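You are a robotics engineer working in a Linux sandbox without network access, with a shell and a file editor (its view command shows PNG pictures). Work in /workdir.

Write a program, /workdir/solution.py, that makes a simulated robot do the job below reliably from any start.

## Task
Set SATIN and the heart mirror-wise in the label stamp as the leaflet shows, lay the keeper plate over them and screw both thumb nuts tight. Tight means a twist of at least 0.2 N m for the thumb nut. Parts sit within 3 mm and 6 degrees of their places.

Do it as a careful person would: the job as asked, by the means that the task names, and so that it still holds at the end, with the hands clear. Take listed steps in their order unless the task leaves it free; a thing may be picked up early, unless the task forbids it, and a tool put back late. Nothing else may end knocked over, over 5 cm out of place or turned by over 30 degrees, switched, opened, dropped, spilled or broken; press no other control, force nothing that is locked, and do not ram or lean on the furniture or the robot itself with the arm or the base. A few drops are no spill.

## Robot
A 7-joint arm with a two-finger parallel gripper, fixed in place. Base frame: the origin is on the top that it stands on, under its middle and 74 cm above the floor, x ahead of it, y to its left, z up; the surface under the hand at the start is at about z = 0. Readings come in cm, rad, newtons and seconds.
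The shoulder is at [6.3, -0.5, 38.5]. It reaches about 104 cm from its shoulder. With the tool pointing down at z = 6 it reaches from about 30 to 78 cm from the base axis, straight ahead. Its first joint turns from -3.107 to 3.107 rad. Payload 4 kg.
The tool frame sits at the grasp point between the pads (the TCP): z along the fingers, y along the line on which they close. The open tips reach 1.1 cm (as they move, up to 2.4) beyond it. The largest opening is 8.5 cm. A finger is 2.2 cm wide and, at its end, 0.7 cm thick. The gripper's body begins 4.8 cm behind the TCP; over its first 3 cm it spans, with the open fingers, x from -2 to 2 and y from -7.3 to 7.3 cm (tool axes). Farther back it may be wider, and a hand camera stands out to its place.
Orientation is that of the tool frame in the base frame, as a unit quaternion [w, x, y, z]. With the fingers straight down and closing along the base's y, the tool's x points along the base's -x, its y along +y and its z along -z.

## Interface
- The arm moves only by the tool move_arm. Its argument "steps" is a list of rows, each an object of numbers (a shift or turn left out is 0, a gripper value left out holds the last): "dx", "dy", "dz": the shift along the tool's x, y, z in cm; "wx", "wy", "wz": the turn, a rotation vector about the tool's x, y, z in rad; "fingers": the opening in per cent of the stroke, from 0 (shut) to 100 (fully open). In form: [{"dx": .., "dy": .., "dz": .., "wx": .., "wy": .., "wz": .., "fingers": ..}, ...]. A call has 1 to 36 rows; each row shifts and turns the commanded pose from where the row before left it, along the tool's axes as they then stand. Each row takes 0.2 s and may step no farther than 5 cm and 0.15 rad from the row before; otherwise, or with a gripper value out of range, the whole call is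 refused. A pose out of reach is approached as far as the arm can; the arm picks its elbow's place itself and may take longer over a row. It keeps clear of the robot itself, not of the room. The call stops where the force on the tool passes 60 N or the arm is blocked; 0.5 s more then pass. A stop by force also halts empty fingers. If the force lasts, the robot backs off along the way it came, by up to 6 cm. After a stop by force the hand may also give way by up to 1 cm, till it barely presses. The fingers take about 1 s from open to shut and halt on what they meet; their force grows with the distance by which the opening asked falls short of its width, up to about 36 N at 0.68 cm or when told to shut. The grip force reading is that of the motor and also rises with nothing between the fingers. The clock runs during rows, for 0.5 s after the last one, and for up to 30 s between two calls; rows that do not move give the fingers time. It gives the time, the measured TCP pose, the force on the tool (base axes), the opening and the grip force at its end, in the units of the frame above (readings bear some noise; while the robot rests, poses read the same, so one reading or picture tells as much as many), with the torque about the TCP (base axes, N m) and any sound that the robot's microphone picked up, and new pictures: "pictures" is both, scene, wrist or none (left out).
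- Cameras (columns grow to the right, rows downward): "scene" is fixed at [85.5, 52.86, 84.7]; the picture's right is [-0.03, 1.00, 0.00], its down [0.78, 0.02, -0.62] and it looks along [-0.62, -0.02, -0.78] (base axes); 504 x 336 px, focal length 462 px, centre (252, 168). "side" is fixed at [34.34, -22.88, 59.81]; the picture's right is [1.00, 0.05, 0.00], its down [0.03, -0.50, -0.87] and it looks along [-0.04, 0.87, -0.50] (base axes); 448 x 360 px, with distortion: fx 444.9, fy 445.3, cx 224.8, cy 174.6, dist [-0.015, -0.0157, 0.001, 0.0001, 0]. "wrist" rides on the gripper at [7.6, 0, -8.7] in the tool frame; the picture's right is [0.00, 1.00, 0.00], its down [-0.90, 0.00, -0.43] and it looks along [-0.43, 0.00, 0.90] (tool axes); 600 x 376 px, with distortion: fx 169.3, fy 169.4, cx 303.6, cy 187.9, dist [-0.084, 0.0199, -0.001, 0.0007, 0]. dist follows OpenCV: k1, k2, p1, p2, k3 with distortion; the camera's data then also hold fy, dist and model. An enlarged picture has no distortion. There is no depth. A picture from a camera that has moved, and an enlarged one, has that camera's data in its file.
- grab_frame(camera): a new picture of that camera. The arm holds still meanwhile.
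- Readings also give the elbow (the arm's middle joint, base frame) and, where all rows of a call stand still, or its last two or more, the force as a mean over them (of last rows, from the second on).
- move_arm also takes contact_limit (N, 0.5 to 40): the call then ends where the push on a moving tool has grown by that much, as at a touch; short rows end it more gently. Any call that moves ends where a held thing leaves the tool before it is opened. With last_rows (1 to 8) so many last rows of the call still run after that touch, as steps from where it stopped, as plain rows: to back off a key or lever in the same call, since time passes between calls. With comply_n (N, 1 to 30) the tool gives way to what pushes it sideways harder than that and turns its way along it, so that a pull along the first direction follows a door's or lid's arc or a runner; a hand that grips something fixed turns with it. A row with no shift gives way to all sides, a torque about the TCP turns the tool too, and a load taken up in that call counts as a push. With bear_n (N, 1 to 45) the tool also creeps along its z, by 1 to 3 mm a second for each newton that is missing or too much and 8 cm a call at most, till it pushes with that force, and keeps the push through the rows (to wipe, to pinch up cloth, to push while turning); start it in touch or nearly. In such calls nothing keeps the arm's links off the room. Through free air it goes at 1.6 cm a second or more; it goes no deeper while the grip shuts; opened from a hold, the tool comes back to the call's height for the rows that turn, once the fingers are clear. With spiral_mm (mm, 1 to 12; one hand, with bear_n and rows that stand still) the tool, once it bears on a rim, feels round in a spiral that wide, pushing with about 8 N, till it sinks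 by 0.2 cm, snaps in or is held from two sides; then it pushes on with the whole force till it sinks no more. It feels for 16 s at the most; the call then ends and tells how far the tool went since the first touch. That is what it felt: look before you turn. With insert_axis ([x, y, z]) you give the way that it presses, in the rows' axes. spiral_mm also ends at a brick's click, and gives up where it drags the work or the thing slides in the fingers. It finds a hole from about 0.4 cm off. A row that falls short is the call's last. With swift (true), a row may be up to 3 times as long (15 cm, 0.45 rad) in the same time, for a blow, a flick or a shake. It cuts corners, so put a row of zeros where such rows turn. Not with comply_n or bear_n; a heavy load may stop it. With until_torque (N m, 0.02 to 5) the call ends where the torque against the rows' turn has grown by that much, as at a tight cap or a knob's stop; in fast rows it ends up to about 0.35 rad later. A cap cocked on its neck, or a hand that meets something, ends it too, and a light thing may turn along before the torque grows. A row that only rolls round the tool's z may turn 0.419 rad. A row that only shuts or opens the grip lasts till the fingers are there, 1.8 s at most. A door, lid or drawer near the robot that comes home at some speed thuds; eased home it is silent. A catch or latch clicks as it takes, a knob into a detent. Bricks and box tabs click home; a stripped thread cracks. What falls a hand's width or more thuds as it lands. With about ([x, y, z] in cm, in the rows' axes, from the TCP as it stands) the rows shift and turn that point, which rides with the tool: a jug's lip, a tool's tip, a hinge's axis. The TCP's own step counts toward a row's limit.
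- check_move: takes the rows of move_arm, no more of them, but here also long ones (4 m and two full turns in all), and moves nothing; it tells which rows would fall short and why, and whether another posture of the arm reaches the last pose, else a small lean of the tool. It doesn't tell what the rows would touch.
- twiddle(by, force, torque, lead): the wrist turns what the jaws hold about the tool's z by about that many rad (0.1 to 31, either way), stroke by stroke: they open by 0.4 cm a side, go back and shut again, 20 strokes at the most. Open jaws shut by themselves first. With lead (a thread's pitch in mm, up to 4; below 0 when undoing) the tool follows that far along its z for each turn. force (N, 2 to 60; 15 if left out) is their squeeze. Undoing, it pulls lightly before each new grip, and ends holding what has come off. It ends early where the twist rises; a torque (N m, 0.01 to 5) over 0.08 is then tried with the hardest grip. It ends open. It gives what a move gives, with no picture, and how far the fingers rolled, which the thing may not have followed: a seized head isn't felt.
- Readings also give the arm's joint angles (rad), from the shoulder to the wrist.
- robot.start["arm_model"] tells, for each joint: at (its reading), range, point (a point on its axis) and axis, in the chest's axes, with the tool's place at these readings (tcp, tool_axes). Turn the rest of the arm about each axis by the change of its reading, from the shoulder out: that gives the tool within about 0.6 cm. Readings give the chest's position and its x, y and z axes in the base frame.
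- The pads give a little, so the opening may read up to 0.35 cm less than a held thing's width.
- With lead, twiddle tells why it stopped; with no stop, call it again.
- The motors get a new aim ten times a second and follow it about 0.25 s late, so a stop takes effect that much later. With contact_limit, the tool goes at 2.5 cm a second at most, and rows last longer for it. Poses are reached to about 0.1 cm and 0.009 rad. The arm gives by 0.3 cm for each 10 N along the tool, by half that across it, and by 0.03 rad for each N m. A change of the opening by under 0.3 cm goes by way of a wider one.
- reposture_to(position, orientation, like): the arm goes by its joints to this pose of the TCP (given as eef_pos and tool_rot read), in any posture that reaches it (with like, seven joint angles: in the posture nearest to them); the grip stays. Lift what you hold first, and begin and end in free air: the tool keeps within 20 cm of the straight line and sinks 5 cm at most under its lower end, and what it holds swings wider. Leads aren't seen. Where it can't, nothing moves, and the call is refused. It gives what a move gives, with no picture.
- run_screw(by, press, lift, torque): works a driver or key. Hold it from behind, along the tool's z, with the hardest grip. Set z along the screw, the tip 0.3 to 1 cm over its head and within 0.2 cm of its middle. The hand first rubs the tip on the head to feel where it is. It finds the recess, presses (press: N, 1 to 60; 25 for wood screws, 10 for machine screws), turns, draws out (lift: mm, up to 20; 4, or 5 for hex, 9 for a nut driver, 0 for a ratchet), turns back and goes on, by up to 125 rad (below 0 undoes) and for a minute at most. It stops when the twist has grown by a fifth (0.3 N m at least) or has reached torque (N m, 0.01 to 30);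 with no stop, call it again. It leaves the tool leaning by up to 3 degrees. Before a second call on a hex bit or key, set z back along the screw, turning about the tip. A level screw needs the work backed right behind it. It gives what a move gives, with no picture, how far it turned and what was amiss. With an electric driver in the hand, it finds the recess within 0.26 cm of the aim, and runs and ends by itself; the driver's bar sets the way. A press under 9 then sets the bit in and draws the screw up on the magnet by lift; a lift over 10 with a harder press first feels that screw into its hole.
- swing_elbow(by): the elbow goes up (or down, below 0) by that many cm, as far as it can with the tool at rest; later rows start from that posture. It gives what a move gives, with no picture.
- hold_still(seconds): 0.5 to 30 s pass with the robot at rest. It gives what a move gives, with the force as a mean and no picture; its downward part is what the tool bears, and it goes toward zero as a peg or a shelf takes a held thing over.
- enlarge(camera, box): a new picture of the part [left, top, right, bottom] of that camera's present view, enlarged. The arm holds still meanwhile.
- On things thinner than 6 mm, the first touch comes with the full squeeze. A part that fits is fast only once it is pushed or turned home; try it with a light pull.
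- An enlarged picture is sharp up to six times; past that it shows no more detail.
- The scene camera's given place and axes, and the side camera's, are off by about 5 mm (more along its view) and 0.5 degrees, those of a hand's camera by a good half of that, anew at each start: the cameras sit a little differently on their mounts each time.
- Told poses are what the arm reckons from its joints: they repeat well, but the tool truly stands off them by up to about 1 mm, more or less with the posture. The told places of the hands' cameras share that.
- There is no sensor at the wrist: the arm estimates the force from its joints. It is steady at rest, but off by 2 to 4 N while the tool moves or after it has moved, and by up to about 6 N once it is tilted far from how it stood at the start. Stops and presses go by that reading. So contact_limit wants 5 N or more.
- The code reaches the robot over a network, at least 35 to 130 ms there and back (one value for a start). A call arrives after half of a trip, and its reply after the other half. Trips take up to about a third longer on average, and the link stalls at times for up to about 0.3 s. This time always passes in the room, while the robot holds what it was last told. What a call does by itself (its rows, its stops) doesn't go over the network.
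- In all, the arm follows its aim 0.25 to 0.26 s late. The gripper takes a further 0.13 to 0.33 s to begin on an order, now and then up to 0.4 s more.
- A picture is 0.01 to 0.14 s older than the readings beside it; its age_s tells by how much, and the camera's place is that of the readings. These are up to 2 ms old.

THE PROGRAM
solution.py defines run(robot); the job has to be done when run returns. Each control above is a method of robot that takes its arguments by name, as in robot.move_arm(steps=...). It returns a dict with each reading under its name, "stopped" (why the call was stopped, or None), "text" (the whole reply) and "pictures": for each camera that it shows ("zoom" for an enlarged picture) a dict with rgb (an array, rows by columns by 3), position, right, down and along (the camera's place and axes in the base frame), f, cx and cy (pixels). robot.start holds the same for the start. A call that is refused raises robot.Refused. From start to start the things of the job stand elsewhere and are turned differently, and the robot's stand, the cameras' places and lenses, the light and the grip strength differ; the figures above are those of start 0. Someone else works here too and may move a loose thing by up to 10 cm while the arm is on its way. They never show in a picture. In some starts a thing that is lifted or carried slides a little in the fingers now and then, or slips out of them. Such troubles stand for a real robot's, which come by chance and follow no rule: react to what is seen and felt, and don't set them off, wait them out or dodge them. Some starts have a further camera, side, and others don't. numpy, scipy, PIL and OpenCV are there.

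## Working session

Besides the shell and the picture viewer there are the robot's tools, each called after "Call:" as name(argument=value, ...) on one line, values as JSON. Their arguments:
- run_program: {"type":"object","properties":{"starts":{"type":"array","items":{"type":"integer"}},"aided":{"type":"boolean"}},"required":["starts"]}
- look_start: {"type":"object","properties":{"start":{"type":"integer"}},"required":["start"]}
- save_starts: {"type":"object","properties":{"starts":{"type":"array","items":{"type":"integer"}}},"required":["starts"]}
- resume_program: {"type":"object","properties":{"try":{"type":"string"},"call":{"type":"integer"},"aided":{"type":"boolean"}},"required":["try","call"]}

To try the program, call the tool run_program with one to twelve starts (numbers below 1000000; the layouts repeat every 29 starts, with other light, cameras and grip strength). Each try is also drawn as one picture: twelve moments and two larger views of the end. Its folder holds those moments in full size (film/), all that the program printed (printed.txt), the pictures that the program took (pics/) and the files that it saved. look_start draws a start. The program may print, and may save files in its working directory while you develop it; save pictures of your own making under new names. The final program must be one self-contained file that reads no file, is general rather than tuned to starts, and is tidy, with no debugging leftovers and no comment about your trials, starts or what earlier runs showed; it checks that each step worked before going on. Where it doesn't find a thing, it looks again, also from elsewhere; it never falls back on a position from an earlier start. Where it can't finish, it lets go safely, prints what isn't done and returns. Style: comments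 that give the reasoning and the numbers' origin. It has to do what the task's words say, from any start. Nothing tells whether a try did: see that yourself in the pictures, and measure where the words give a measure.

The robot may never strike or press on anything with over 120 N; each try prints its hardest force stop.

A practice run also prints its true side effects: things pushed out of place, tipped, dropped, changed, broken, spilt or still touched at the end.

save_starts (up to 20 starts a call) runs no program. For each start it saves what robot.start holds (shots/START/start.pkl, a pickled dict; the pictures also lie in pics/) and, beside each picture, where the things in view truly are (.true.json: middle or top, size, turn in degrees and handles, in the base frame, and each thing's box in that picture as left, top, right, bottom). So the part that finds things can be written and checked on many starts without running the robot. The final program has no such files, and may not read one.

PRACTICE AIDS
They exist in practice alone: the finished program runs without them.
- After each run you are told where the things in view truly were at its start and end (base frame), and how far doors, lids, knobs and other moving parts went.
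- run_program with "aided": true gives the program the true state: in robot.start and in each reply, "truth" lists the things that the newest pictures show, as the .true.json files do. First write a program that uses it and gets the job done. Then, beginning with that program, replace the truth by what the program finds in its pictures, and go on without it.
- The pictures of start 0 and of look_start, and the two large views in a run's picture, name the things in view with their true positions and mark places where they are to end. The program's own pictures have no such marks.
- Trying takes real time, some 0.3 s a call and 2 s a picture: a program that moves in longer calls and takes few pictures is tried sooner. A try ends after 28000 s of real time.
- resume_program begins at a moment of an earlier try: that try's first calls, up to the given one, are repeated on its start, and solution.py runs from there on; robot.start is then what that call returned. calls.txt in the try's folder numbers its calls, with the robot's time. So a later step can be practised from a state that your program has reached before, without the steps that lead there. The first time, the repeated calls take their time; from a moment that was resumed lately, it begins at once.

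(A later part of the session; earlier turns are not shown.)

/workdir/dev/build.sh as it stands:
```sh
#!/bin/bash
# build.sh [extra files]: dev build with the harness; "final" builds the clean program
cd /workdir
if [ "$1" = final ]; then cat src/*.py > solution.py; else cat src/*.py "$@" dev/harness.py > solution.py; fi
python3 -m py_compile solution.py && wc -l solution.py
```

Call:
run_program(starts=[2000,2001,2003,2005], aided=true)

```text
start 2000: the program ran to its end; ended at 261 s after 123 calls; force stops 0; side effects: none; picture: runs/025_start2000/film.png
truly, at the start (base frame, cm): type holder middle [60.0, 13.8, 3.9], turned 58.0 degrees; letter s block middle [60.2, 32.5, 2.7], turned 125.0 degrees; letter a block middle [34.9, 6.4, 2.7], turned 128.0 degrees; letter t block middle [79.0, 38.9, 2.7], turned 89.0 degrees; letter i block middle [79.2, 31.4, 2.7], turned 110.0 degrees; letter n block middle [44.2, 20.9, 2.7], turned 152.0 degrees; heart block middle [63.4, 4.8, 2.7], turned -160.0 degrees; keeper plate middle [45.6, -6.0, 2.7], turned -135.0 degrees; thumb nut middle [39.5, 13.4, 2.0], turned 107.0 degrees; thumb nut middle [47.3, 16.9, 2.0], turned -43.0 degrees; stamp leaflet middle [77.7, -9.8, 14.5], turned -135.0 degrees; stamp kit board middle [64.7, 3.2, 1.2], turned -135.0 degrees
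truly, at the end (base frame, cm): type holder middle [60.0, 13.8, 3.9], turned 58.0 degrees; letter s block middle [60.2, 32.5, 2.7], turned 125.0 degrees; letter a block middle [34.9, 6.4, 2.7], turned 128.0 degrees; letter t block middle [79.0, 38.9, 2.7], turned 89.0 degrees; letter i block middle [79.2, 31.4, 2.7], turned 110.0 degrees; letter n block middle [44.2, 20.9, 2.7], turned 152.0 degrees; heart block middle [63.4, 4.8, 2.7], turned -160.0 degrees; keeper plate middle [45.6, -6.0, 2.7], turned -135.0 degrees; thumb nut middle [45.2, 10.1, 2.0], turned 67.0 degrees; thumb nut middle [52.7, 24.2, 2.0], turned 23.0 degrees; stamp kit board middle [64.7, 3.2, 1.2], turned -135.0 degrees; teal scrunchie middle [16.1, -10.1, 1.4], its own corners [[17.0, -7.4, 1.5], [13.2, -9.6, 1.3], [16.1, -12.9, 1.3], [18.8, -9.2, 1.4]], 71% lying open; small dish middle [13.1, -13.1, 0.5], turned -135.0 degrees; brown hair claw middle [10.1, -16.0, 1.9], turned -127.0 degrees; stamp leaflet middle [77.7, -9.8, 14.5], turned -135.0 degrees
[123] 1 mishaps [(0.0, 2, True), (0.0, 1, True)]

start 2001: the program ran to its end; ended at 292 s after 142 calls; force stops 0; side effects: none; picture: runs/025_start2001/film.png
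truly, at the start (base frame, cm): type holder middle [29.6, 44.1, 3.9], turned -132.0 degrees; letter s block middle [14.9, 54.4, 2.7], turned 123.0 degrees; letter a block middle [42.7, 61.3, 2.7], turned -1.0 degrees; letter t block middle [29.9, 59.0, 2.7], turned 96.0 degrees; letter i block middle [14.3, 68.4, 2.7], turned 89.0 degrees; letter n block middle [-3.2, 43.0, 2.7], turned -155.0 degrees; heart block middle [25.2, 69.3, 2.7], turned 41.0 degrees; keeper plate middle [39.3, 76.7, 2.7], turned 45.0 degrees; thumb nut middle [36.8, 63.6, 2.0], turned 99.0 degrees; thumb nut middle [47.2, 55.4, 2.0], turned 60.0 degrees
truly, at the end (base frame, cm): type holder middle [29.6, 44.1, 3.9], turned -132.0 degrees; letter s block middle [14.9, 54.4, 2.7], turned 123.0 degrees; letter a block middle [42.7, 61.3, 2.7], turned -1.0 degrees; letter t block middle [29.9, 59.0, 2.7], turned 96.0 degrees; letter i block middle [14.3, 68.4, 2.7], turned 89.0 degrees; letter n block middle [-3.2, 43.0, 2.7], turned -155.0 degrees; heart block middle [25.2, 69.3, 2.7], turned 41.0 degrees; keeper plate middle [39.3, 76.7, 2.7], turned 45.0 degrees; thumb nut middle [3.6, 52.8, 2.0], turned -112.0 degrees; thumb nut middle [7.9, 42.2, 2.0], turned 82.0 degrees; red scrunchie middle [-1.7, 28.0, 1.4], its own corners [[-1.3, 25.2, 1.4], [1.1, 28.0, 1.3], [-2.2, 30.9, 1.3], [-4.5, 28.5, 1.4]], 71% lying open; ribbon reel middle [-8.1, 34.4, 1.5], turned 45.0 degrees; order tray middle [-7.8, 28.3, 0.6], turned 45.0 degrees; pink hair claw middle [-7.5, 22.2, 1.9], turned 45.0 degrees; hair pin tin middle [-13.9, 28.6, 1.4], turned 45.0 degrees; stamp kit board middle [20.2, 67.5, 1.2], turned 45.0 degrees
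[142] 0 mishaps [(-1.0, 2, True), (-0.0, 1, True)]

start 2003: the program ran to its end; ended at 322 s after 159 calls; force stops 0; side effects: none; picture: runs/025_start2003/film.png
truly, at the start (base frame, cm): type holder middle [53.6, 20.1, 3.9], turned 160.0 degrees; letter s block middle [65.9, 10.6, 2.7], turned 87.0 degrees; letter a block middle [74.5, 20.4, 2.7], turned 154.0 degrees; letter t block middle [57.3, -0.1, 2.7], turned 100.0 degrees; letter i block middle [70.0, 29.0, 2.7], turned -164.0 degrees; letter n block middle [43.3, 0.4, 2.7], turned 27.0 degrees; heart block middle [73.9, 39.1, 2.7], turned -67.0 degrees; keeper plate middle [45.6, -6.0, 2.7], turned -135.0 degrees; thumb nut middle [32.5, -6.6, 2.0], turned 23.0 degrees; thumb nut middle [40.8, 9.8, 2.0], turned 167.0 degrees; stamp kit board middle [64.7, 3.2, 1.2], turned -135.0 degrees
truly, at the end (base frame, cm): type holder middle [53.6, 20.1, 3.9], turned 160.0 degrees; letter s block middle [65.9, 10.6, 2.7], turned 87.0 degrees; letter a block middle [74.5, 20.4, 2.7], turned 154.0 degrees; letter t block middle [57.3, -0.1, 2.7], turned 100.0 degrees; letter i block middle [70.0, 29.0, 2.7], turned -164.0 degrees; letter n block middle [43.3, 0.4, 2.7], turned 27.0 degrees; heart block middle [73.9, 39.1, 2.7], turned -67.0 degrees; keeper plate middle [45.6, -6.0, 2.7], turned -135.0 degrees; thumb nut middle [40.8, 9.9, 2.0], turned 170.0 degrees; thumb nut middle [57.8, 31.3, 2.0], turned -98.0 degrees; teal scrunchie middle [16.1, -10.1, 1.4], its own corners [[17.0, -7.4, 1.5], [13.2, -9.7, 1.3], [16.1, -12.9, 1.3], [18.8, -9.2, 1.4]], 71% lying open; stamp kit board middle [64.7, 3.2, 1.2], turned -135.0 degrees; small dish middle [13.1, -13.1,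 0.5], turned -135.0 degrees; brown hair claw middle [10.1, -16.1, 1.9], turned -127.0 degrees; stamp leaflet middle [77.7, -9.8, 14.5], turned -135.0 degrees; satin scarf middle [25.9, -35.3, 1.9], its own corners [[27.7, -27.7, 0.0], [15.7, -34.6, 0.0], [26.5, -52.6, 0.5], [39.2, -33.1, 0.0]], 33% lying open
[159] 2 mishaps [(0.0, 1, True), (-1.0, 2, True)]

start 2005: the program ran to its end; ended at 454 s after 208 calls; force stops 0; side effects: none; picture: runs/025_start2005/film.png
truly, at the start (base frame, cm): type holder middle [35.9, 15.9, 3.9], turned -162.0 degrees; letter s block middle [22.4, 17.7, 2.7], turned -116.0 degrees; letter a block middle [39.1, 52.6, 2.7], turned -132.0 degrees; letter t block middle [32.4, 48.1, 2.7], turned 84.0 degrees; letter i block middle [47.8, 48.4, 2.7], turned -35.0 degrees; letter n block middle [43.5, 37.1, 2.7], turned 119.0 degrees; heart block middle [48.2, 42.8, 2.7], turned 77.0 degrees; keeper plate middle [36.5, -2.0, 2.7], turned -90.0 degrees; thumb nut middle [42.8, -8.2, 2.0], turned -173.0 degrees; thumb nut middle [17.0, -6.6, 2.0], turned 82.0 degrees; red scrunchie middle [31.0, 61.4, 1.4], its own corners [[28.7, 63.0, 1.4], [29.0, 59.4, 1.3], [33.4, 59.6, 1.3], [33.3, 63.0, 1.4]], 71% lying open; pink hair claw middle [31.0, 69.6, 1.9], turned -90.0 degrees; order tray middle [35.5, 65.5, 0.6], turned -90.0 degrees; ribbon reel middle [40.0, 61.4, 1.5], turned -90.0 degrees; hair pin tin middle [40.0, 69.6, 1.4], turned -90.0 degrees
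truly, at the end (base frame, cm): type holder middle [35.9, 15.9, 3.9], turned -162.0 degrees; letter s block middle [22.4, 17.7, 2.7], turned -116.0 degrees; letter a block middle [39.1, 52.6, 2.7], turned -132.0 degrees; letter t block middle [32.4, 48.1, 2.7], turned 84.0 degrees; letter i block middle [47.8, 48.4, 2.7], turned -35.0 degrees; letter n block middle [43.5, 37.1, 2.7], turned 119.0 degrees; heart block middle [48.2, 42.8, 2.7], turned 77.0 degrees; keeper plate middle [36.5, -2.0, 2.7], turned -90.0 degrees; thumb nut middle [22.5, 49.1, 2.0], turned -52.0 degrees; thumb nut middle [27.1, 36.7, 2.0], turned -22.0 degrees; red scrunchie middle [31.0, 61.4, 1.4], its own corners [[28.7, 63.0, 1.4], [29.0, 59.4, 1.3], [33.4, 59.6, 1.3], [33.3, 63.0, 1.4]], 71% lying open; ribbon reel middle [40.0, 61.4, 1.5], turned -90.0 degrees; order tray middle [35.5, 65.5, 0.6], turned -90.0 degrees; pink hair claw middle [31.0, 69.6, 1.9], turned -90.0 degrees; hair pin tin middle [40.0, 69.6, 1.4], turned -90.0 degrees; stamp kit board middle [43.5, 18.0, 1.2], turned -90.0 degrees
[208] 2 mishaps [(-1.0, 2, True), (-1.0, 2, True)]
```

```bash
cd /workdir; for s in 2000 2001 2003 2005; do echo == $s; awk '/plan thumb/{f=1} f' runs/025_start$s/dbg.txt | grep -v "flat nut\|spot_\|plan \|picked" | cut -c1-170 | grep "PRINT\|RECOVER\|examine\|confirm\|STOP\|no plan\| any " | awk '{ $2=""; print}' | sed 's/thumb nut/nut/g; s/examine nut \[[^]]*\]//' | cut -c1-120; done
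```

```text
== 2000
[43  confirm nut 0.69 | true nut off [-0.03 -0.01 0.01] yaw -43.0 tilt 0
[59  any [53.54 24.33 2.28] yaw 120.7 tilt 89.3 0.54
[59   -> nut [53.54 24.33 2.28] yaw 29.6 tilt 89.3 | true nut off [ 0.14 0.04 -0.11] yaw -60.0 tilt 90
[59  === RECOVER 0.0
[61  PRINT Trying again the nut doesn't show where it was
[69  any [53.49 24.37 2.26] yaw 122.5 tilt 88.2 0.54
[69   -> nut [53.49 24.37 2.26] yaw 29.7 tilt 88.2 | true nut off [ 0.09 0.07 -0.12] yaw -60.0 tilt 90
[71  confirm nut 0.4 | true nut off [ 0.09 0.07 -0.12] yaw -60.0 tilt 90
[85   -> nut [52.75 24.33 1.21] yaw 0.0 tilt 0.0 | true nut off [0.05 0.13 0.01] yaw 23.0 tilt 0
[87  confirm nut 0.71 | true nut off [ 0.02 -0. 0.02] yaw 107.0 tilt 0
[105  any [60.87 -2.58 2.32] yaw -88.7 tilt 89.3 0.5
[105   -> nut [60.87 -2.58 2.32] yaw 1.4 tilt 89.3 | true nut off [ 0.07 0.1 -0.07] yaw 89.0 tilt 90
[105  === RECOVER 0.0
[107  confirm nut 0.63 | true nut off [-0.03 -0.03 -0.05] yaw 89.0 tilt 90
[121   -> nut [45.29 10.09 1.21] yaw 0.0 tilt 0.0 | true nut off [ 0.09 -0.01 0.01] yaw 67.0 tilt 0
[123  PRINT [(0.0, 2, True), (0.0, 1, True)]
== 2001
[42  confirm nut 0.72 | true nut off [0.05 0.08 0.03] yaw 99.0 tilt 0
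[59  any [ 5.86 44.53 2.36] yaw 58.6 tilt 89.9 0.63
[59   -> nut [ 5.86 44.53 2.36] yaw -121.2 tilt 89.9 | true nut off [ 0.08 0.21 -0.03] yaw 149.0 tilt 90
[61  confirm nut 0.58 | true nut off [-0.03 0.2 0. ] yaw 149.0 tilt 90
[73   -> nut [ 3.51 53.14 2.79] yaw 180.0 tilt 180.0 | true nut off [ 0.01 0.24 -0.01] yaw 98.0 tilt 180
[73  === RECOVER -1.0
[75  confirm nut 0.63 | true nut off [0.02 0.02 0.01] yaw 98.0 tilt 180
[92  any [ 4.1 52.57 2.58] yaw -146.8 tilt 91.9 0.67
[92   -> nut [ 4.1 52.57 2.58] yaw 118.9 tilt 91.9 | true nut off [0.01 0.17 0.15] yaw -150.0 tilt 90
[94  confirm nut 0.76 | true nut off [-0.1 0.2 0.18] yaw -150.0 tilt 90
[106   -> nut [ 3.55 52.99 1.2 ] yaw -0.0 tilt 0.0 | true nut off [-0.05 0.19 0. ] yaw -112.0 tilt 0
[109  confirm nut 0.69 | true nut off [0.04 0.01 0.03] yaw 60.0 tilt 0
[126  any [ 8.39 41.46 2.52] yaw 179.7 tilt 90.9 0.65
[126   -> nut [ 8.39 41.46 2.52] yaw 90.1 tilt 90.9 | true nut off [-0.01 0.16 0.1 ] yaw -180.0 tilt 90
[126  === RECOVER -0.0
[128  confirm nut 0.77 | true nut off [-0.07 0.25 0.09] yaw -180.0 tilt 90
[140   -> nut [ 7.99 42.27 1.2 ] yaw 0.0 tilt 0.0 | true nut off [ 0.09 0.07 -0. ] yaw 82.0 tilt 0
[142  PRINT [(-1.0, 2, True), (-0.0, 1, True)]
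== 2003
[43  confirm nut 0.77 | true nut off [0.08 0.05 0.01] yaw 167.0 tilt 0
[61  any [58.66 30.9 2.45] yaw -89.5 tilt 88.4 0.64
[61   -> nut [58.66 30.9 2.45] yaw 0.8 tilt 88.4 | true nut off [0.06 0.09 0.07] yaw 90.0 tilt 90
[61  === RECOVER 0.0
[63  confirm nut 0.7 | true nut off [0.01 0.01 0.06] yaw 90.0 tilt 90
[71  STOP move_arm {'contact_limit': 9.0} stopped in row 8: the force on the tool changed by as much as was asked [-1.0,
[75   -> nut [57.77 31.32 1.21] yaw 0.0 tilt 0.0 | true nut off [-0.03 0.02 0.01] yaw -98.0 tilt 0
[77  confirm nut 0.79 | true nut off [ 0.13 -0.07 0.02] yaw 23.0 tilt 0
[82  PRINT Trying again the fingers missed the nut
[89  any [45.67 -6.04 2.88] yaw -135.0 tilt 0.6 0.93
[89  examine keeper plate [45.5 -6. 2.9] -> keeper plate [45.68 -6.02 2.92] yaw -135.0 tilt 0.0 | true keeper plate off 
[93   -> nut [33.57 -1.31 1.21] yaw -0.0 tilt 0.0 | true nut off [-0.03 0.08 0.01] yaw 34.0 tilt 0
[95  confirm nut 0.82 | true nut off [ 0.04 -0.05 0.03] yaw 34.0 tilt 0
[101  STOP move_arm {} stopped in row 1: the held thing left the tool [1.1, -0.4, 2.7]
[101  PRINT Trying again the nut slipped out of the fingers
[110  any [68.69 2.79 2.52] yaw 90.0 tilt 88.7 0.65
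[110   -> nut [68.69 2.79 2.52] yaw -180.0 tilt 88.7 | true nut off [ 0.09 -0.01 0.14] yaw 90.0 tilt 90
[112  confirm nut 0.51 | true nut off [ 0.01 -0.06 0.15] yaw 90.0 tilt 90
[125   -> nut [40.7 10.03 2.78] yaw -180.0 tilt 180.0 | true nut off [ 0.1 -0.07 -0.02] yaw 113.0 tilt 180
[125  === RECOVER -1.0
[127  confirm nut 0.57 | true nut off [ 0.04 -0.06 0. ] yaw 113.0 tilt 180
[143  any [40.86 9.28 2.12] yaw 148.6 tilt 87.4 0.54
[143   -> nut [40.86 9.28 2.12] yaw -121.4 tilt 87.4 | true nut off [ 0.08 0.06 -0.25] yaw 149.0 tilt 90
[145  confirm nut 0.51 | true nut off [-0.14 -0.21 -0.25] yaw 149.0 tilt 90
[153  STOP move_arm {'contact_limit': 9.0} stopped in row 8: the force on the tool changed by as much as was asked [-0.5
[157   -> nut [40.87 10.02 1.2 ] yaw -0.0 tilt 0.0 | true nut off [0.07 0.12 0. ] yaw 170.0 tilt 0
[159  PRINT [(0.0, 1, True), (-1.0, 2, True)]
== 2005
[43  confirm nut 0.71 | true nut off [-0.02 -0.07 0.01] yaw 82.0 tilt 0
[59  any [34.56 34.92 2.57] yaw 0.2 tilt 90.2 0.69
[59   -> nut [34.56 34.92 2.57] yaw -89.8 tilt 90.2 | true nut off [0.06 0.02 0.16] yaw -179.0 tilt 90
[61  confirm nut 0.7 | true nut off [0.05 0.31 0.18] yaw -179.0 tilt 90
[80  any [27.44 37.14 2.73] yaw -71.8 tilt 173.3 0.67
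[80   -> nut [27.44 37.14 2.73] yaw 177.4 tilt 173.3 | true nut off [ 0.05 0.05 -0.06] yaw 98.0 tilt 180
[80  === RECOVER -1.0
[82  confirm nut 0.6 | true nut off [-0.03 0.04 -0.02] yaw 98.0 tilt 180
[88  PRINT Trying again the fingers have caught the slipping nut by a narrower part of it
[93  STOP move_arm {'contact_limit': 9.0} stopped in row 7: the force on the tool changed by as much as was asked [-0.7,
[94  PRINT Trying again the fingers have caught the slipping nut by a narrower part of it
[101   -> None
[116  any [30.41 59.92 0.18] yaw -61.6 tilt 18.6 0.35
[116   -> None
[120   -> None
[126  any [27.17 36.61 2.57] yaw -90.2 tilt 90.5 0.59
[126   -> nut [27.17 36.61 2.57] yaw 89.8 tilt 90.5 | true nut off [0.07 0.01 0.16] yaw 1.0 tilt 90
[128  confirm nut 0.7 | true nut off [0.06 0.34 0.16] yaw 1.0 tilt 90
[136  STOP move_arm {'contact_limit': 9.0} stopped in row 7: the force on the tool changed by as much as was asked [-0.4
[140   -> nut [27.19 36.76 1.2 ] yaw 0.0 tilt 0.0 | true nut off [ 0.09 0.06 -0. ] yaw -22.0 tilt 0
[142  confirm nut 0.78 | true nut off [ 0.02 -0.13 0.02] yaw -173.0 tilt 0
[160  any [33.97 26.29 2.29] yaw -90.2 tilt 88.4 0.63
[160   -> nut [33.97 26.29 2.29] yaw 0.1 tilt 88.4 | true nut off [ 0.07 -0.01 -0.09] yaw -90.0 tilt 90
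[162  confirm nut 0.73 | true nut off [-0.14 -0.09 -0.07] yaw -90.0 tilt 90
[174   -> nut [22.79 49.23 2.79] yaw -180.0 tilt 180.0 | true nut off [ 0.09 0.03 -0.01] yaw 38.0 tilt 180
[174  === RECOVER -1.0
[176  confirm nut 0.63 | true nut off [0.01 0.01 0. ] yaw 38.0 tilt 180
[192  any [22.54 48.54 2.33] yaw 152.9 tilt 88.6 0.64
[192   -> nut [22.54 48.54 2.33] yaw -117.1 tilt 88.6 | true nut off [ 0.1 0.05 -0.05] yaw -27.0 tilt 90
[194  confirm nut 0.73 | true nut off [ 0.06 0.02 -0.05] yaw -27.0 tilt 90
[206   -> nut [22.66 49.08 1.2 ] yaw 0.0 tilt 0.0 | true nut off [ 0.16 -0.02 -0. ] yaw -52.0 tilt 0
[208  PRINT [(-1.0, 2, True), (-1.0, 2, True)]
```

```bash
cd /workdir; cat src/0_head.py src/k_job.py; python3 dev/unused.py; dev/build.sh final; awk 'length>120' solution.py | wc -l
```

```text
"""Sets SATIN and the heart in the label stamp, lays the keeper plate and tightens both thumb nuts.

The fixed camera only finds the kit's board. All else is seen with the wrist camera, by fitting
the edges of each part's known shape to enlarged pictures. The job is a loop: it does whatever the
state of the bench calls for next and checks the result. A part that was moved, missed or dropped
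is marked as unsure, and is then searched for, stood up if need be and taken again.
"""
import copy
import functools
import itertools

import cv2
import numpy as np
from scipy.spatial.transform import Rotation

# ---------------------------------------------------------------- the job

KEEPER_SEAT = shift(z=SHOULDER + KEEPER_THICK)
NUT_SEATS = [shift(x, 0, SHOULDER + KEEPER_THICK) for x in (STUD_X, -STUD_X)]
# The slot is 0.24 cm longer than the row, so each block is within 0.12 cm of its place even
# with the whole row pushed up to the right end.
BLOCK_SEATS = [shift(x=SLOT_HALF[0] - 0.02 - BLOCK_WIDTH * (k + 0.5)) for k in range(len(WORD))]
THREAD_PITCH = 0.125   # as on any 8 mm stud
THREAD_START = 0.75    # a nut slips over the stud's plain tip and meets the thread this far over its seat
NEARLY_DOWN = 0.2      # a nut's height is felt to within about this much, as the arm gives
TIGHT = 0.3            # N m: half as much again as asked, since the torque is only an estimate
PATIENCE = 24          # steps in a row that may bring the job no further
ON_HOLDER = vec(0.5, 0.5, 0.1, 0.005, 0.005, 0.1)   # how far the holder may be from where it was last seen


class Job:
    def __init__(self, robot):
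        self.arm = Arm(robot)
        self.bench = Bench(self.arm)
        self.search = Search(self.bench)
        self.planner = Planner(self.bench)
        self.handler = Handler(self.bench, self.planner)
        self.unchecked = False   # whether what is built in has to be looked at again
        self.flaw = None         # what the last such look found wrong under the nuts

    # ---- bringing a part to its seat

    def see_holder(self, point):
        """Measures the holder anew from where the hand is, in a picture round the point."""
        bench = self.bench
        view = bench.picture(point, 9)
        T, mark = fit_level(bench.holder.shape, bench.holder.pose, view, 0.8, spread=ON_HOLDER)
        if mark < STILL_THERE:
            bench.holder.sure = False
            raise Mishap("the holder is no longer where it was")
        bench.place_holder(T)
        return view

    def sight(self):
        """Measures the held part and the holder from one camera pose, so that the errors of the
        camera and of the arm drop out of their relative pose."""
        bench = self.bench
        close = self.handler.measure_grip()
        if close is None:
            self.arm.failed.append(self.arm.tool)
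            raise Mishap(f"the {bench.held} doesn't show in the fingers as it should")
        wide = self.see_holder(0.4 * bench.held.middle + 0.6 * bench.holder.pose[:3, 3])
        bench.place_holder(fit(bench.holder.shape, bench.holder.pose, [wide, close],
                               vec(0.1, 0.1, 0.1, 0.003, 0.003, 0.01), (0.06, 0.04, 0.03)))

    def tool_for(self, seat, offset=(0, 0, 0)):
        """The tool pose that puts the held part at an offset, in the holder's axes, from a seat."""
        return self.bench.holder.pose @ shift(*offset) @ seat @ inv(self.bench.in_hand)

    def height_over(self, seat):
        return (inv(self.bench.holder.pose) @ self.arm.tool @ self.bench.in_hand)[2, 3] - seat[2, 3]

    def line_up(self, seat, offsets):
        """Carries the held part to each of the offsets from its seat and takes a sight there."""
        bench, arm = self.bench, self.arm
        for i, offset in enumerate(offsets):
            if i == 0:
                bench.go(self.tool_for(seat, offset))
            else:
                arm.follow([self.tool_for(seat, (*offset[:2], self.height_over(seat)))])
                bench.check_hold()
                touched = arm.feel_to(self.tool_for(seat, offset))
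                bench.check_hold()
                if touched:
                    raise Mishap(f"the {bench.held} met something on its way down")
            self.sight()
            T = self.tool_for(seat)
            # The pads are soft, so they may graze what stands beside the seat.
            if not arm.reaches(T) or bench.room([T], self.handler.grip.width, bench.solids()) < -0.1:
                raise Mishap(f"the {bench.held} has slid too far in the fingers")

    def lower(self, seat, along, rim, within):
        """Lowers the held part into its seat, whose rim is that high, until it lands.
        If it lands on the rim, it feels round for the way in."""
        bench, arm = self.bench, self.arm
        arm.settle(self.tool_for(seat, (along, 0, rim + 0.2)), within)
        for spiral_mm in (2, 3, None):
            arm.feel_to(shift(z=-0.3 - self.height_over(seat)) @ arm.aim, 0.15)
            bench.check_hold()
            # The height reads up to 0.3 too much; what a part can catch on is 0.55 up or more.
            if self.height_over(seat) < 0.42:
                return
            if spiral_mm:
                arm.feel_in(8, spiral_mm)
        raise Mishap(f"the {bench.held} doesn't go into its place")

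    def leave(self, seat):
        """Lets go of the part in its seat and lifts the hand clear."""
        part = self.bench.held
        self.handler.let_go()
        self.bench.seat(part, seat)
        self.arm.rise(5.5)

    def set_block(self, seat, last):
        arm = self.arm
        # A block enters clear of its neighbour and then slides up to it, which closes the row.
        # The last one has only the row's play to enter in.
        along = -0.1 if last else -0.35
        self.line_up(seat, [(-0.4, 0, STUD_TOP + 1.4), (-0.4, 0, RAIL_TOP + 0.3)])
        self.lower(seat, along, RAIL_TOP, vec(0.05, 0.025, 0.1, 0.02, 0.02, 0.012))
        if not last:
            height = self.height_over(seat) + 0.08
            arm.follow([self.tool_for(seat, (along, 0, height))])
            arm.feel_to(self.tool_for(seat, (0.1, 0, height)), 0.1)
        self.leave(seat)

    def lay_keeper(self, seat):
        bench, rim = self.bench, STUD_TOP - SHOULDER
        # Right over the holder the plate hides it, so the sights are taken from beside it.
        others = bench.furniture() + bench.solids()
        poses = {y: self.tool_for(seat, (0, y, rim + 1.2)) for y in (-5, 5)}
        y = max(poses, key=lambda y: self.arm.reaches(poses[y]) + 0.01 * bench.room([poses[y]], FULL_OPENING, others))
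        self.line_up(seat, [(0, y, rim + 1.2), (0, 0.8 * y, rim + 0.6)])
        self.arm.follow([self.tool_for(seat, (0, 0, rim + 0.6))])
        bench.check_hold()
        self.lower(seat, 0, rim, vec(0.04, 0.04, 0.1, 0.02, 0.02, 0.005))
        self.leave(seat)

    def put_nut_on(self, seat):
        seat = shift(z=THREAD_START) @ seat
        rim = STUD_TOP - seat[2, 3]
        self.line_up(seat, [(0, 0, rim + 2.5), (0, 0, rim + 0.4)])
        self.lower(seat, 0, rim, vec(0.03, 0.03, 0.1, 0.02, 0.02, 0.1))
        self.leave(seat)

    def build_in(self, part, seat):
        """Takes a part to its seat if one grip can do that; else it brings the part within reach."""
        plan = self.planner.to_seat(part, seat)
        if plan is None:
            self.handler.bring_in(part)
            return
        last = seat is BLOCK_SEATS[-1]
        seat = inv(self.bench.holder.pose) @ plan.target   # turned as the grip will take it
        self.handler.pick(part, plan)
        if part.kind is BLOCK:
            self.set_block(seat, last)
        elif part.kind is KEEPER:
            self.lay_keeper(seat)
        else:
            self.put_nut_on(seat)
        self.unchecked = part.kind is not NUT

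    # ---- checking what is built in

    def screens_for(self, part):
        """What may hide a part that is built in: the other such parts and the rails."""
        bench = self.bench
        return moved_boxes(bench.holder.pose, HOLDER.shape.boxes[1:]) + [
            solid for other in bench.parts if other.seat is not None and other is not part for solid in other.solids]

    def sits_right(self, part, view):
        """Whether a view shows a block or the keeper plate in its seat, and a block's glyph as it should be."""
        screens = self.screens_for(part)
        T, mark = fit_level(part.shape, part.pose, view, 0.5, screens, vec(0.3, 0.3, 0.1, 0.03, 0.03, 0.1))
        off = np.abs(twist_between(part.pose, T))
        if part.kind is BLOCK:
            glyph, read, match = read_glyph(T, view)
            if match > 0.8 and (glyph != part.glyph or (read[:3, 1] @ T[:3, 1] < 0 and glyph not in SAME_UPSIDE_DOWN)):
                return False
        # The task allows 0.3 cm and 0.1 rad; along the slot the row's play comes on top of that.
        tilt = 0.08 if part.kind is BLOCK else 0.03
        return mark > STILL_THERE and np.all(off < (0.35, 0.22, 0.3, 0.08, tilt, 0.08))

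    def check_seats(self):
        """Looks at the row, or at the keeper plate once that is on. What doesn't sit right as seen
        from either side counts as loose again, and so does all that was set after it."""
        bench = self.bench
        row = sorted((part for part in bench.of(BLOCK) if part.seat is not None), key=lambda part: -part.seat[0, 3])
        suspects = [part for part in bench.of(KEEPER) if part.seat is not None] or row
        inward = bench.holder.pose[:3, 1] * np.sign(-bench.holder.pose[:3, 1] @ bench.board[:3, 1])
        for side in (inward, -inward, bench.holder.pose[:3, 0]):
            if suspects and bench.go_to_look(bench.holder.middle, 18, Z + 0.4 * side):
                view = self.see_holder(bench.holder.middle)
                if suspects[0].kind is BLOCK:
                    view = bench.picture(np.mean([part.middle for part in suspects], 0), 2 + 0.7 * len(row))
                suspects = [part for part in suspects if not self.sits_right(part, view)]
        self.unchecked, self.flaw = False, None
        if suspects and any(nut.seat is not None for nut in bench.of(NUT)):
            self.flaw = "the keeper plate doesn't lie flat on the row"
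        elif suspects:
            for part in row[row.index(suspects[0]):] if suspects[0] in row else suspects:
                bench.seat(part, None)
                part.sure = False
            raise Mishap(f"the {suspects[0]} doesn't sit right")

    # ---- the nuts

    def note_gap(self, nut, height):
        self.bench.seat(nut, shift(z=NUT_SEATS[0][2, 3] + height - nut.seat[2, 3]) @ nut.seat)

    def over_nut(self, nut, grip):
        """The tool pose for a grip on a nut, right on its stud's axis, with about the present roll."""
        poses = [flat(*nut.pose[:3, 3], a) @ grip.tool for a in np.arange(24) * np.pi / 12]
        return min(poses, key=lambda T: abs(self.arm.polar(T)[5] - np.clip(self.arm.roll, -2, 2)))

    def feel_gap(self, nut):
        """How far a nut stands over its seat, felt with the shut fingers on its top."""
        arm = self.arm
        self.note_gap(nut, 0)
        T = self.over_nut(nut, Grip(Y, -Z, Z * NUT_HEIGHT, 0))
        arm.grip(0)
        arm.follow([shift(z=THREAD_START + 0.8) @ T])
        arm.feel_to(shift(z=-0.6) @ T, 0.15)
        height = arm.tool[2, 3] - T[2, 3]
        arm.rise(0.8)
        return height

    def turn_nut(self, nut):
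        """Takes a nut anew and turns it on by a few strokes. The plate rests on the blocks, between
        the studs, so a nut that got ahead of the other would lever the plate's far end up."""
        bench, arm = self.bench, self.arm
        grip = Grip(Y, -Z, Z * NUT_GRIP, 2 * NUT_RADIUS)
        bench.go(shift(z=5.5) @ self.over_nut(nut, grip))
        self.see_holder(bench.holder.middle)
        height = self.feel_gap(nut)
        if not nut.turns and height < NEARLY_DOWN + 0.08:
            bench.seat(nut, None)
            nut.sure = False
            raise Mishap("the thumb nut hasn't met the thread of its stud")
        self.note_gap(nut, height)
        T = self.over_nut(nut, grip)
        arm.grip(grip.width + 1)
        if arm.feel_to(T) and gap(arm.tool, T) > 0.25:
            bench.holder.sure = False
            raise Mishap("the fingers met something on the way to the thumb nut")
        arm.settle(T, vec(0.04, 0.04, 0.08, 0.015, 0.015, 0.1))
        # Long turns (14 rad fill one call) bring it to near the plate; then short ones, gripping hard.
        near = height < NEARLY_DOWN + 0.1
        by = 5.0 if near else min((height - NEARLY_DOWN) * 2 * np.pi / THREAD_PITCH, 14.0)
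        why = arm.take(arm.robot.twiddle(by=float(by), force=60 if near else 15, torque=TIGHT, lead=10 * THREAD_PITCH))
        height -= abs(arm.reply["fingers rolled"]) * THREAD_PITCH / (2 * np.pi)
        self.note_gap(nut, height)
        nut.turns += 1
        nut.tight += height < NEARLY_DOWN + 0.1 and "rose to the torque" in (why or "")
        arm.rise(5.5)

    def move_holder(self):
        plan = self.planner.to_workplace()
        if plan is None:
            self.bench.holder.sure = False
            raise Mishap("the holder can't be brought to where it can be worked on")
        self.handler.pick(self.bench.holder, plan)
        self.handler.put_down(plan.target)

    # ---- the order of things

    def steps_left(self):
        """What is still to do, in the leaflet's order."""
        seated = [part for part in self.bench.parts if part.seat is not None]
        nuts = [part for part in seated if part.kind is NUT]
        left = [f"set the {glyph} block" for glyph in WORD if all(part.glyph != glyph for part in seated)]
        left += ["lay the keeper plate"] * all(part.kind is not KEEPER for part in seated)
        left += ["put a thumb nut on"] * (len(NUT_SEATS) - len(nuts))
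        # A stop by torque counts once a second one, after the other nut's turn, has borne it out.
        return left + ["screw a thumb nut tight"] * (len(NUT_SEATS) - sum(nut.tight > 1 for nut in nuts))

    def next_part(self):
        """The part to build in next and its seat. While the wanted letter hasn't been read on
        any block, it is a block that lies down."""
        bench = self.bench
        loose = {kind: [part for part in bench.of(kind) if part.seat is None] for kind in (BLOCK, KEEPER, NUT)}
        if loose[BLOCK]:
            k = len(WORD) - len(loose[BLOCK])
            blocks = [part for glyph in (WORD[k], None) for part in loose[BLOCK] if part.glyph == glyph]
            if not blocks:
                raise Stuck(f"there is no {WORD[k]} block")
            return blocks[0], BLOCK_SEATS[k]
        if loose[KEEPER]:
            return loose[KEEPER][0], KEEPER_SEAT
        taken = [part.seat for part in bench.of(NUT) if part.seat is not None]
        return loose[NUT][0], next(seat for seat in NUT_SEATS if all(gap(seat, other) > 5 for other in taken))

    def in_the_way(self):
        """Loose parts that lie on the holder, the one farthest from the row's start first."""
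        holder = self.bench.holder
        places = {part: apply(inv(holder.pose), part.middle) for part in self.bench.parts
                  if part.seat is None and part is not holder}
        return sorted((part for part, place in places.items() if np.all(np.abs(place[:2]) < BASE_HALF)),
                      key=lambda part: places[part][0])

    def holder_is_ready(self):
        """An empty holder has to lie well; one that is partly filled is only moved if it must be."""
        T = self.bench.holder.pose
        if any(part.seat is not None for part in self.bench.parts):
            return self.planner.workable(T, -1)
        return self.planner.workable(T, 0) and T[2, 2] > np.cos(0.012)

    def step(self):
        """Does the next thing that the state of the bench calls for."""
        bench = self.bench
        astray = [part for part in bench.parts if not part.sure]
        nuts = [nut for nut in bench.of(NUT) if nut.seat is not None]
        if bench.board is None:
            self.search.find_board()
        elif astray:
            self.unchecked |= astray[0].kind is HOLDER
            self.search.locate(astray[0])
        elif any(self.search.missing(kind) for kind in WANTED):
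            self.search.survey()
        elif bench.held is not None:
            self.handler.empty_hand()
        elif self.in_the_way():
            self.handler.bring_in(self.in_the_way()[0])
        elif not self.holder_is_ready():
            self.move_holder()
        elif self.unchecked:
            self.check_seats()
        elif len(nuts) == len(NUT_SEATS):
            self.turn_nut(min(nuts, key=lambda nut: (nut.tight, nut.turns > 0, -nut.seat[2, 3])))
            self.unchecked = not self.steps_left()
        else:
            self.build_in(*self.next_part())

    def back_off(self):
        """Lifts the hand out from among the parts."""
        if self.arm.tool[2, 3] < 10:
            self.arm.rise(5)
        self.bench.check_hold()

    def do(self):
        fewest, idle, mishap = np.inf, 0, None
        while self.steps_left() or self.unchecked:
            if len(self.steps_left()) < fewest:
                fewest, idle = len(self.steps_left()), 0
            # Looking for parts doesn't count: each mishap may put several of them in doubt.
            idle += mishap is not None or all(part.sure for part in self.bench.parts)
            if idle > PATIENCE:
                raise Stuck(mishap or "the job gets no further")
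            try:
                if mishap is not None:
                    self.back_off()
                mishap = None
                self.step()
            except (Mishap, self.arm.robot.Refused, np.linalg.LinAlgError) as trouble:
                print(f"Trying again: {trouble}.")
                mishap = trouble

    def withdraw(self):
        """Leaves the hand empty, open and clear of everything."""
        bench, arm = self.bench, self.arm
        try:
            if bench.held is not None:
                self.back_off()
                self.handler.empty_hand()
        except (Mishap, arm.robot.Refused):
            if bench.held is not None:
                arm.feel_to(shift(z=-arm.tool[2, 3]) @ arm.aim, 0.3)
                self.handler.let_go()
        arm.rise(max(16 - arm.tool[2, 3], 0))
        arm.grip(FULL_OPENING)


def run(robot):
    job = Job(robot)
    try:
        job.do()
        outcome = f"Not right: {job.flaw}." if job.flaw else (
            "Done: SATIN and the heart are set, the keeper plate is on and both thumb nuts are tight.")
    except Exception as trouble:  # whatever ends the job, the hand still has to let go and get clear
        outcome = f"Stopped: {trouble}. Not done: {', '.join(job.steps_left()) or 'the last check'}."
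    job.withdraw()
    print(outcome)
unused ['_', '__init__', '__str__', 'run']
undefined []
long []
2447 solution.py
0
```

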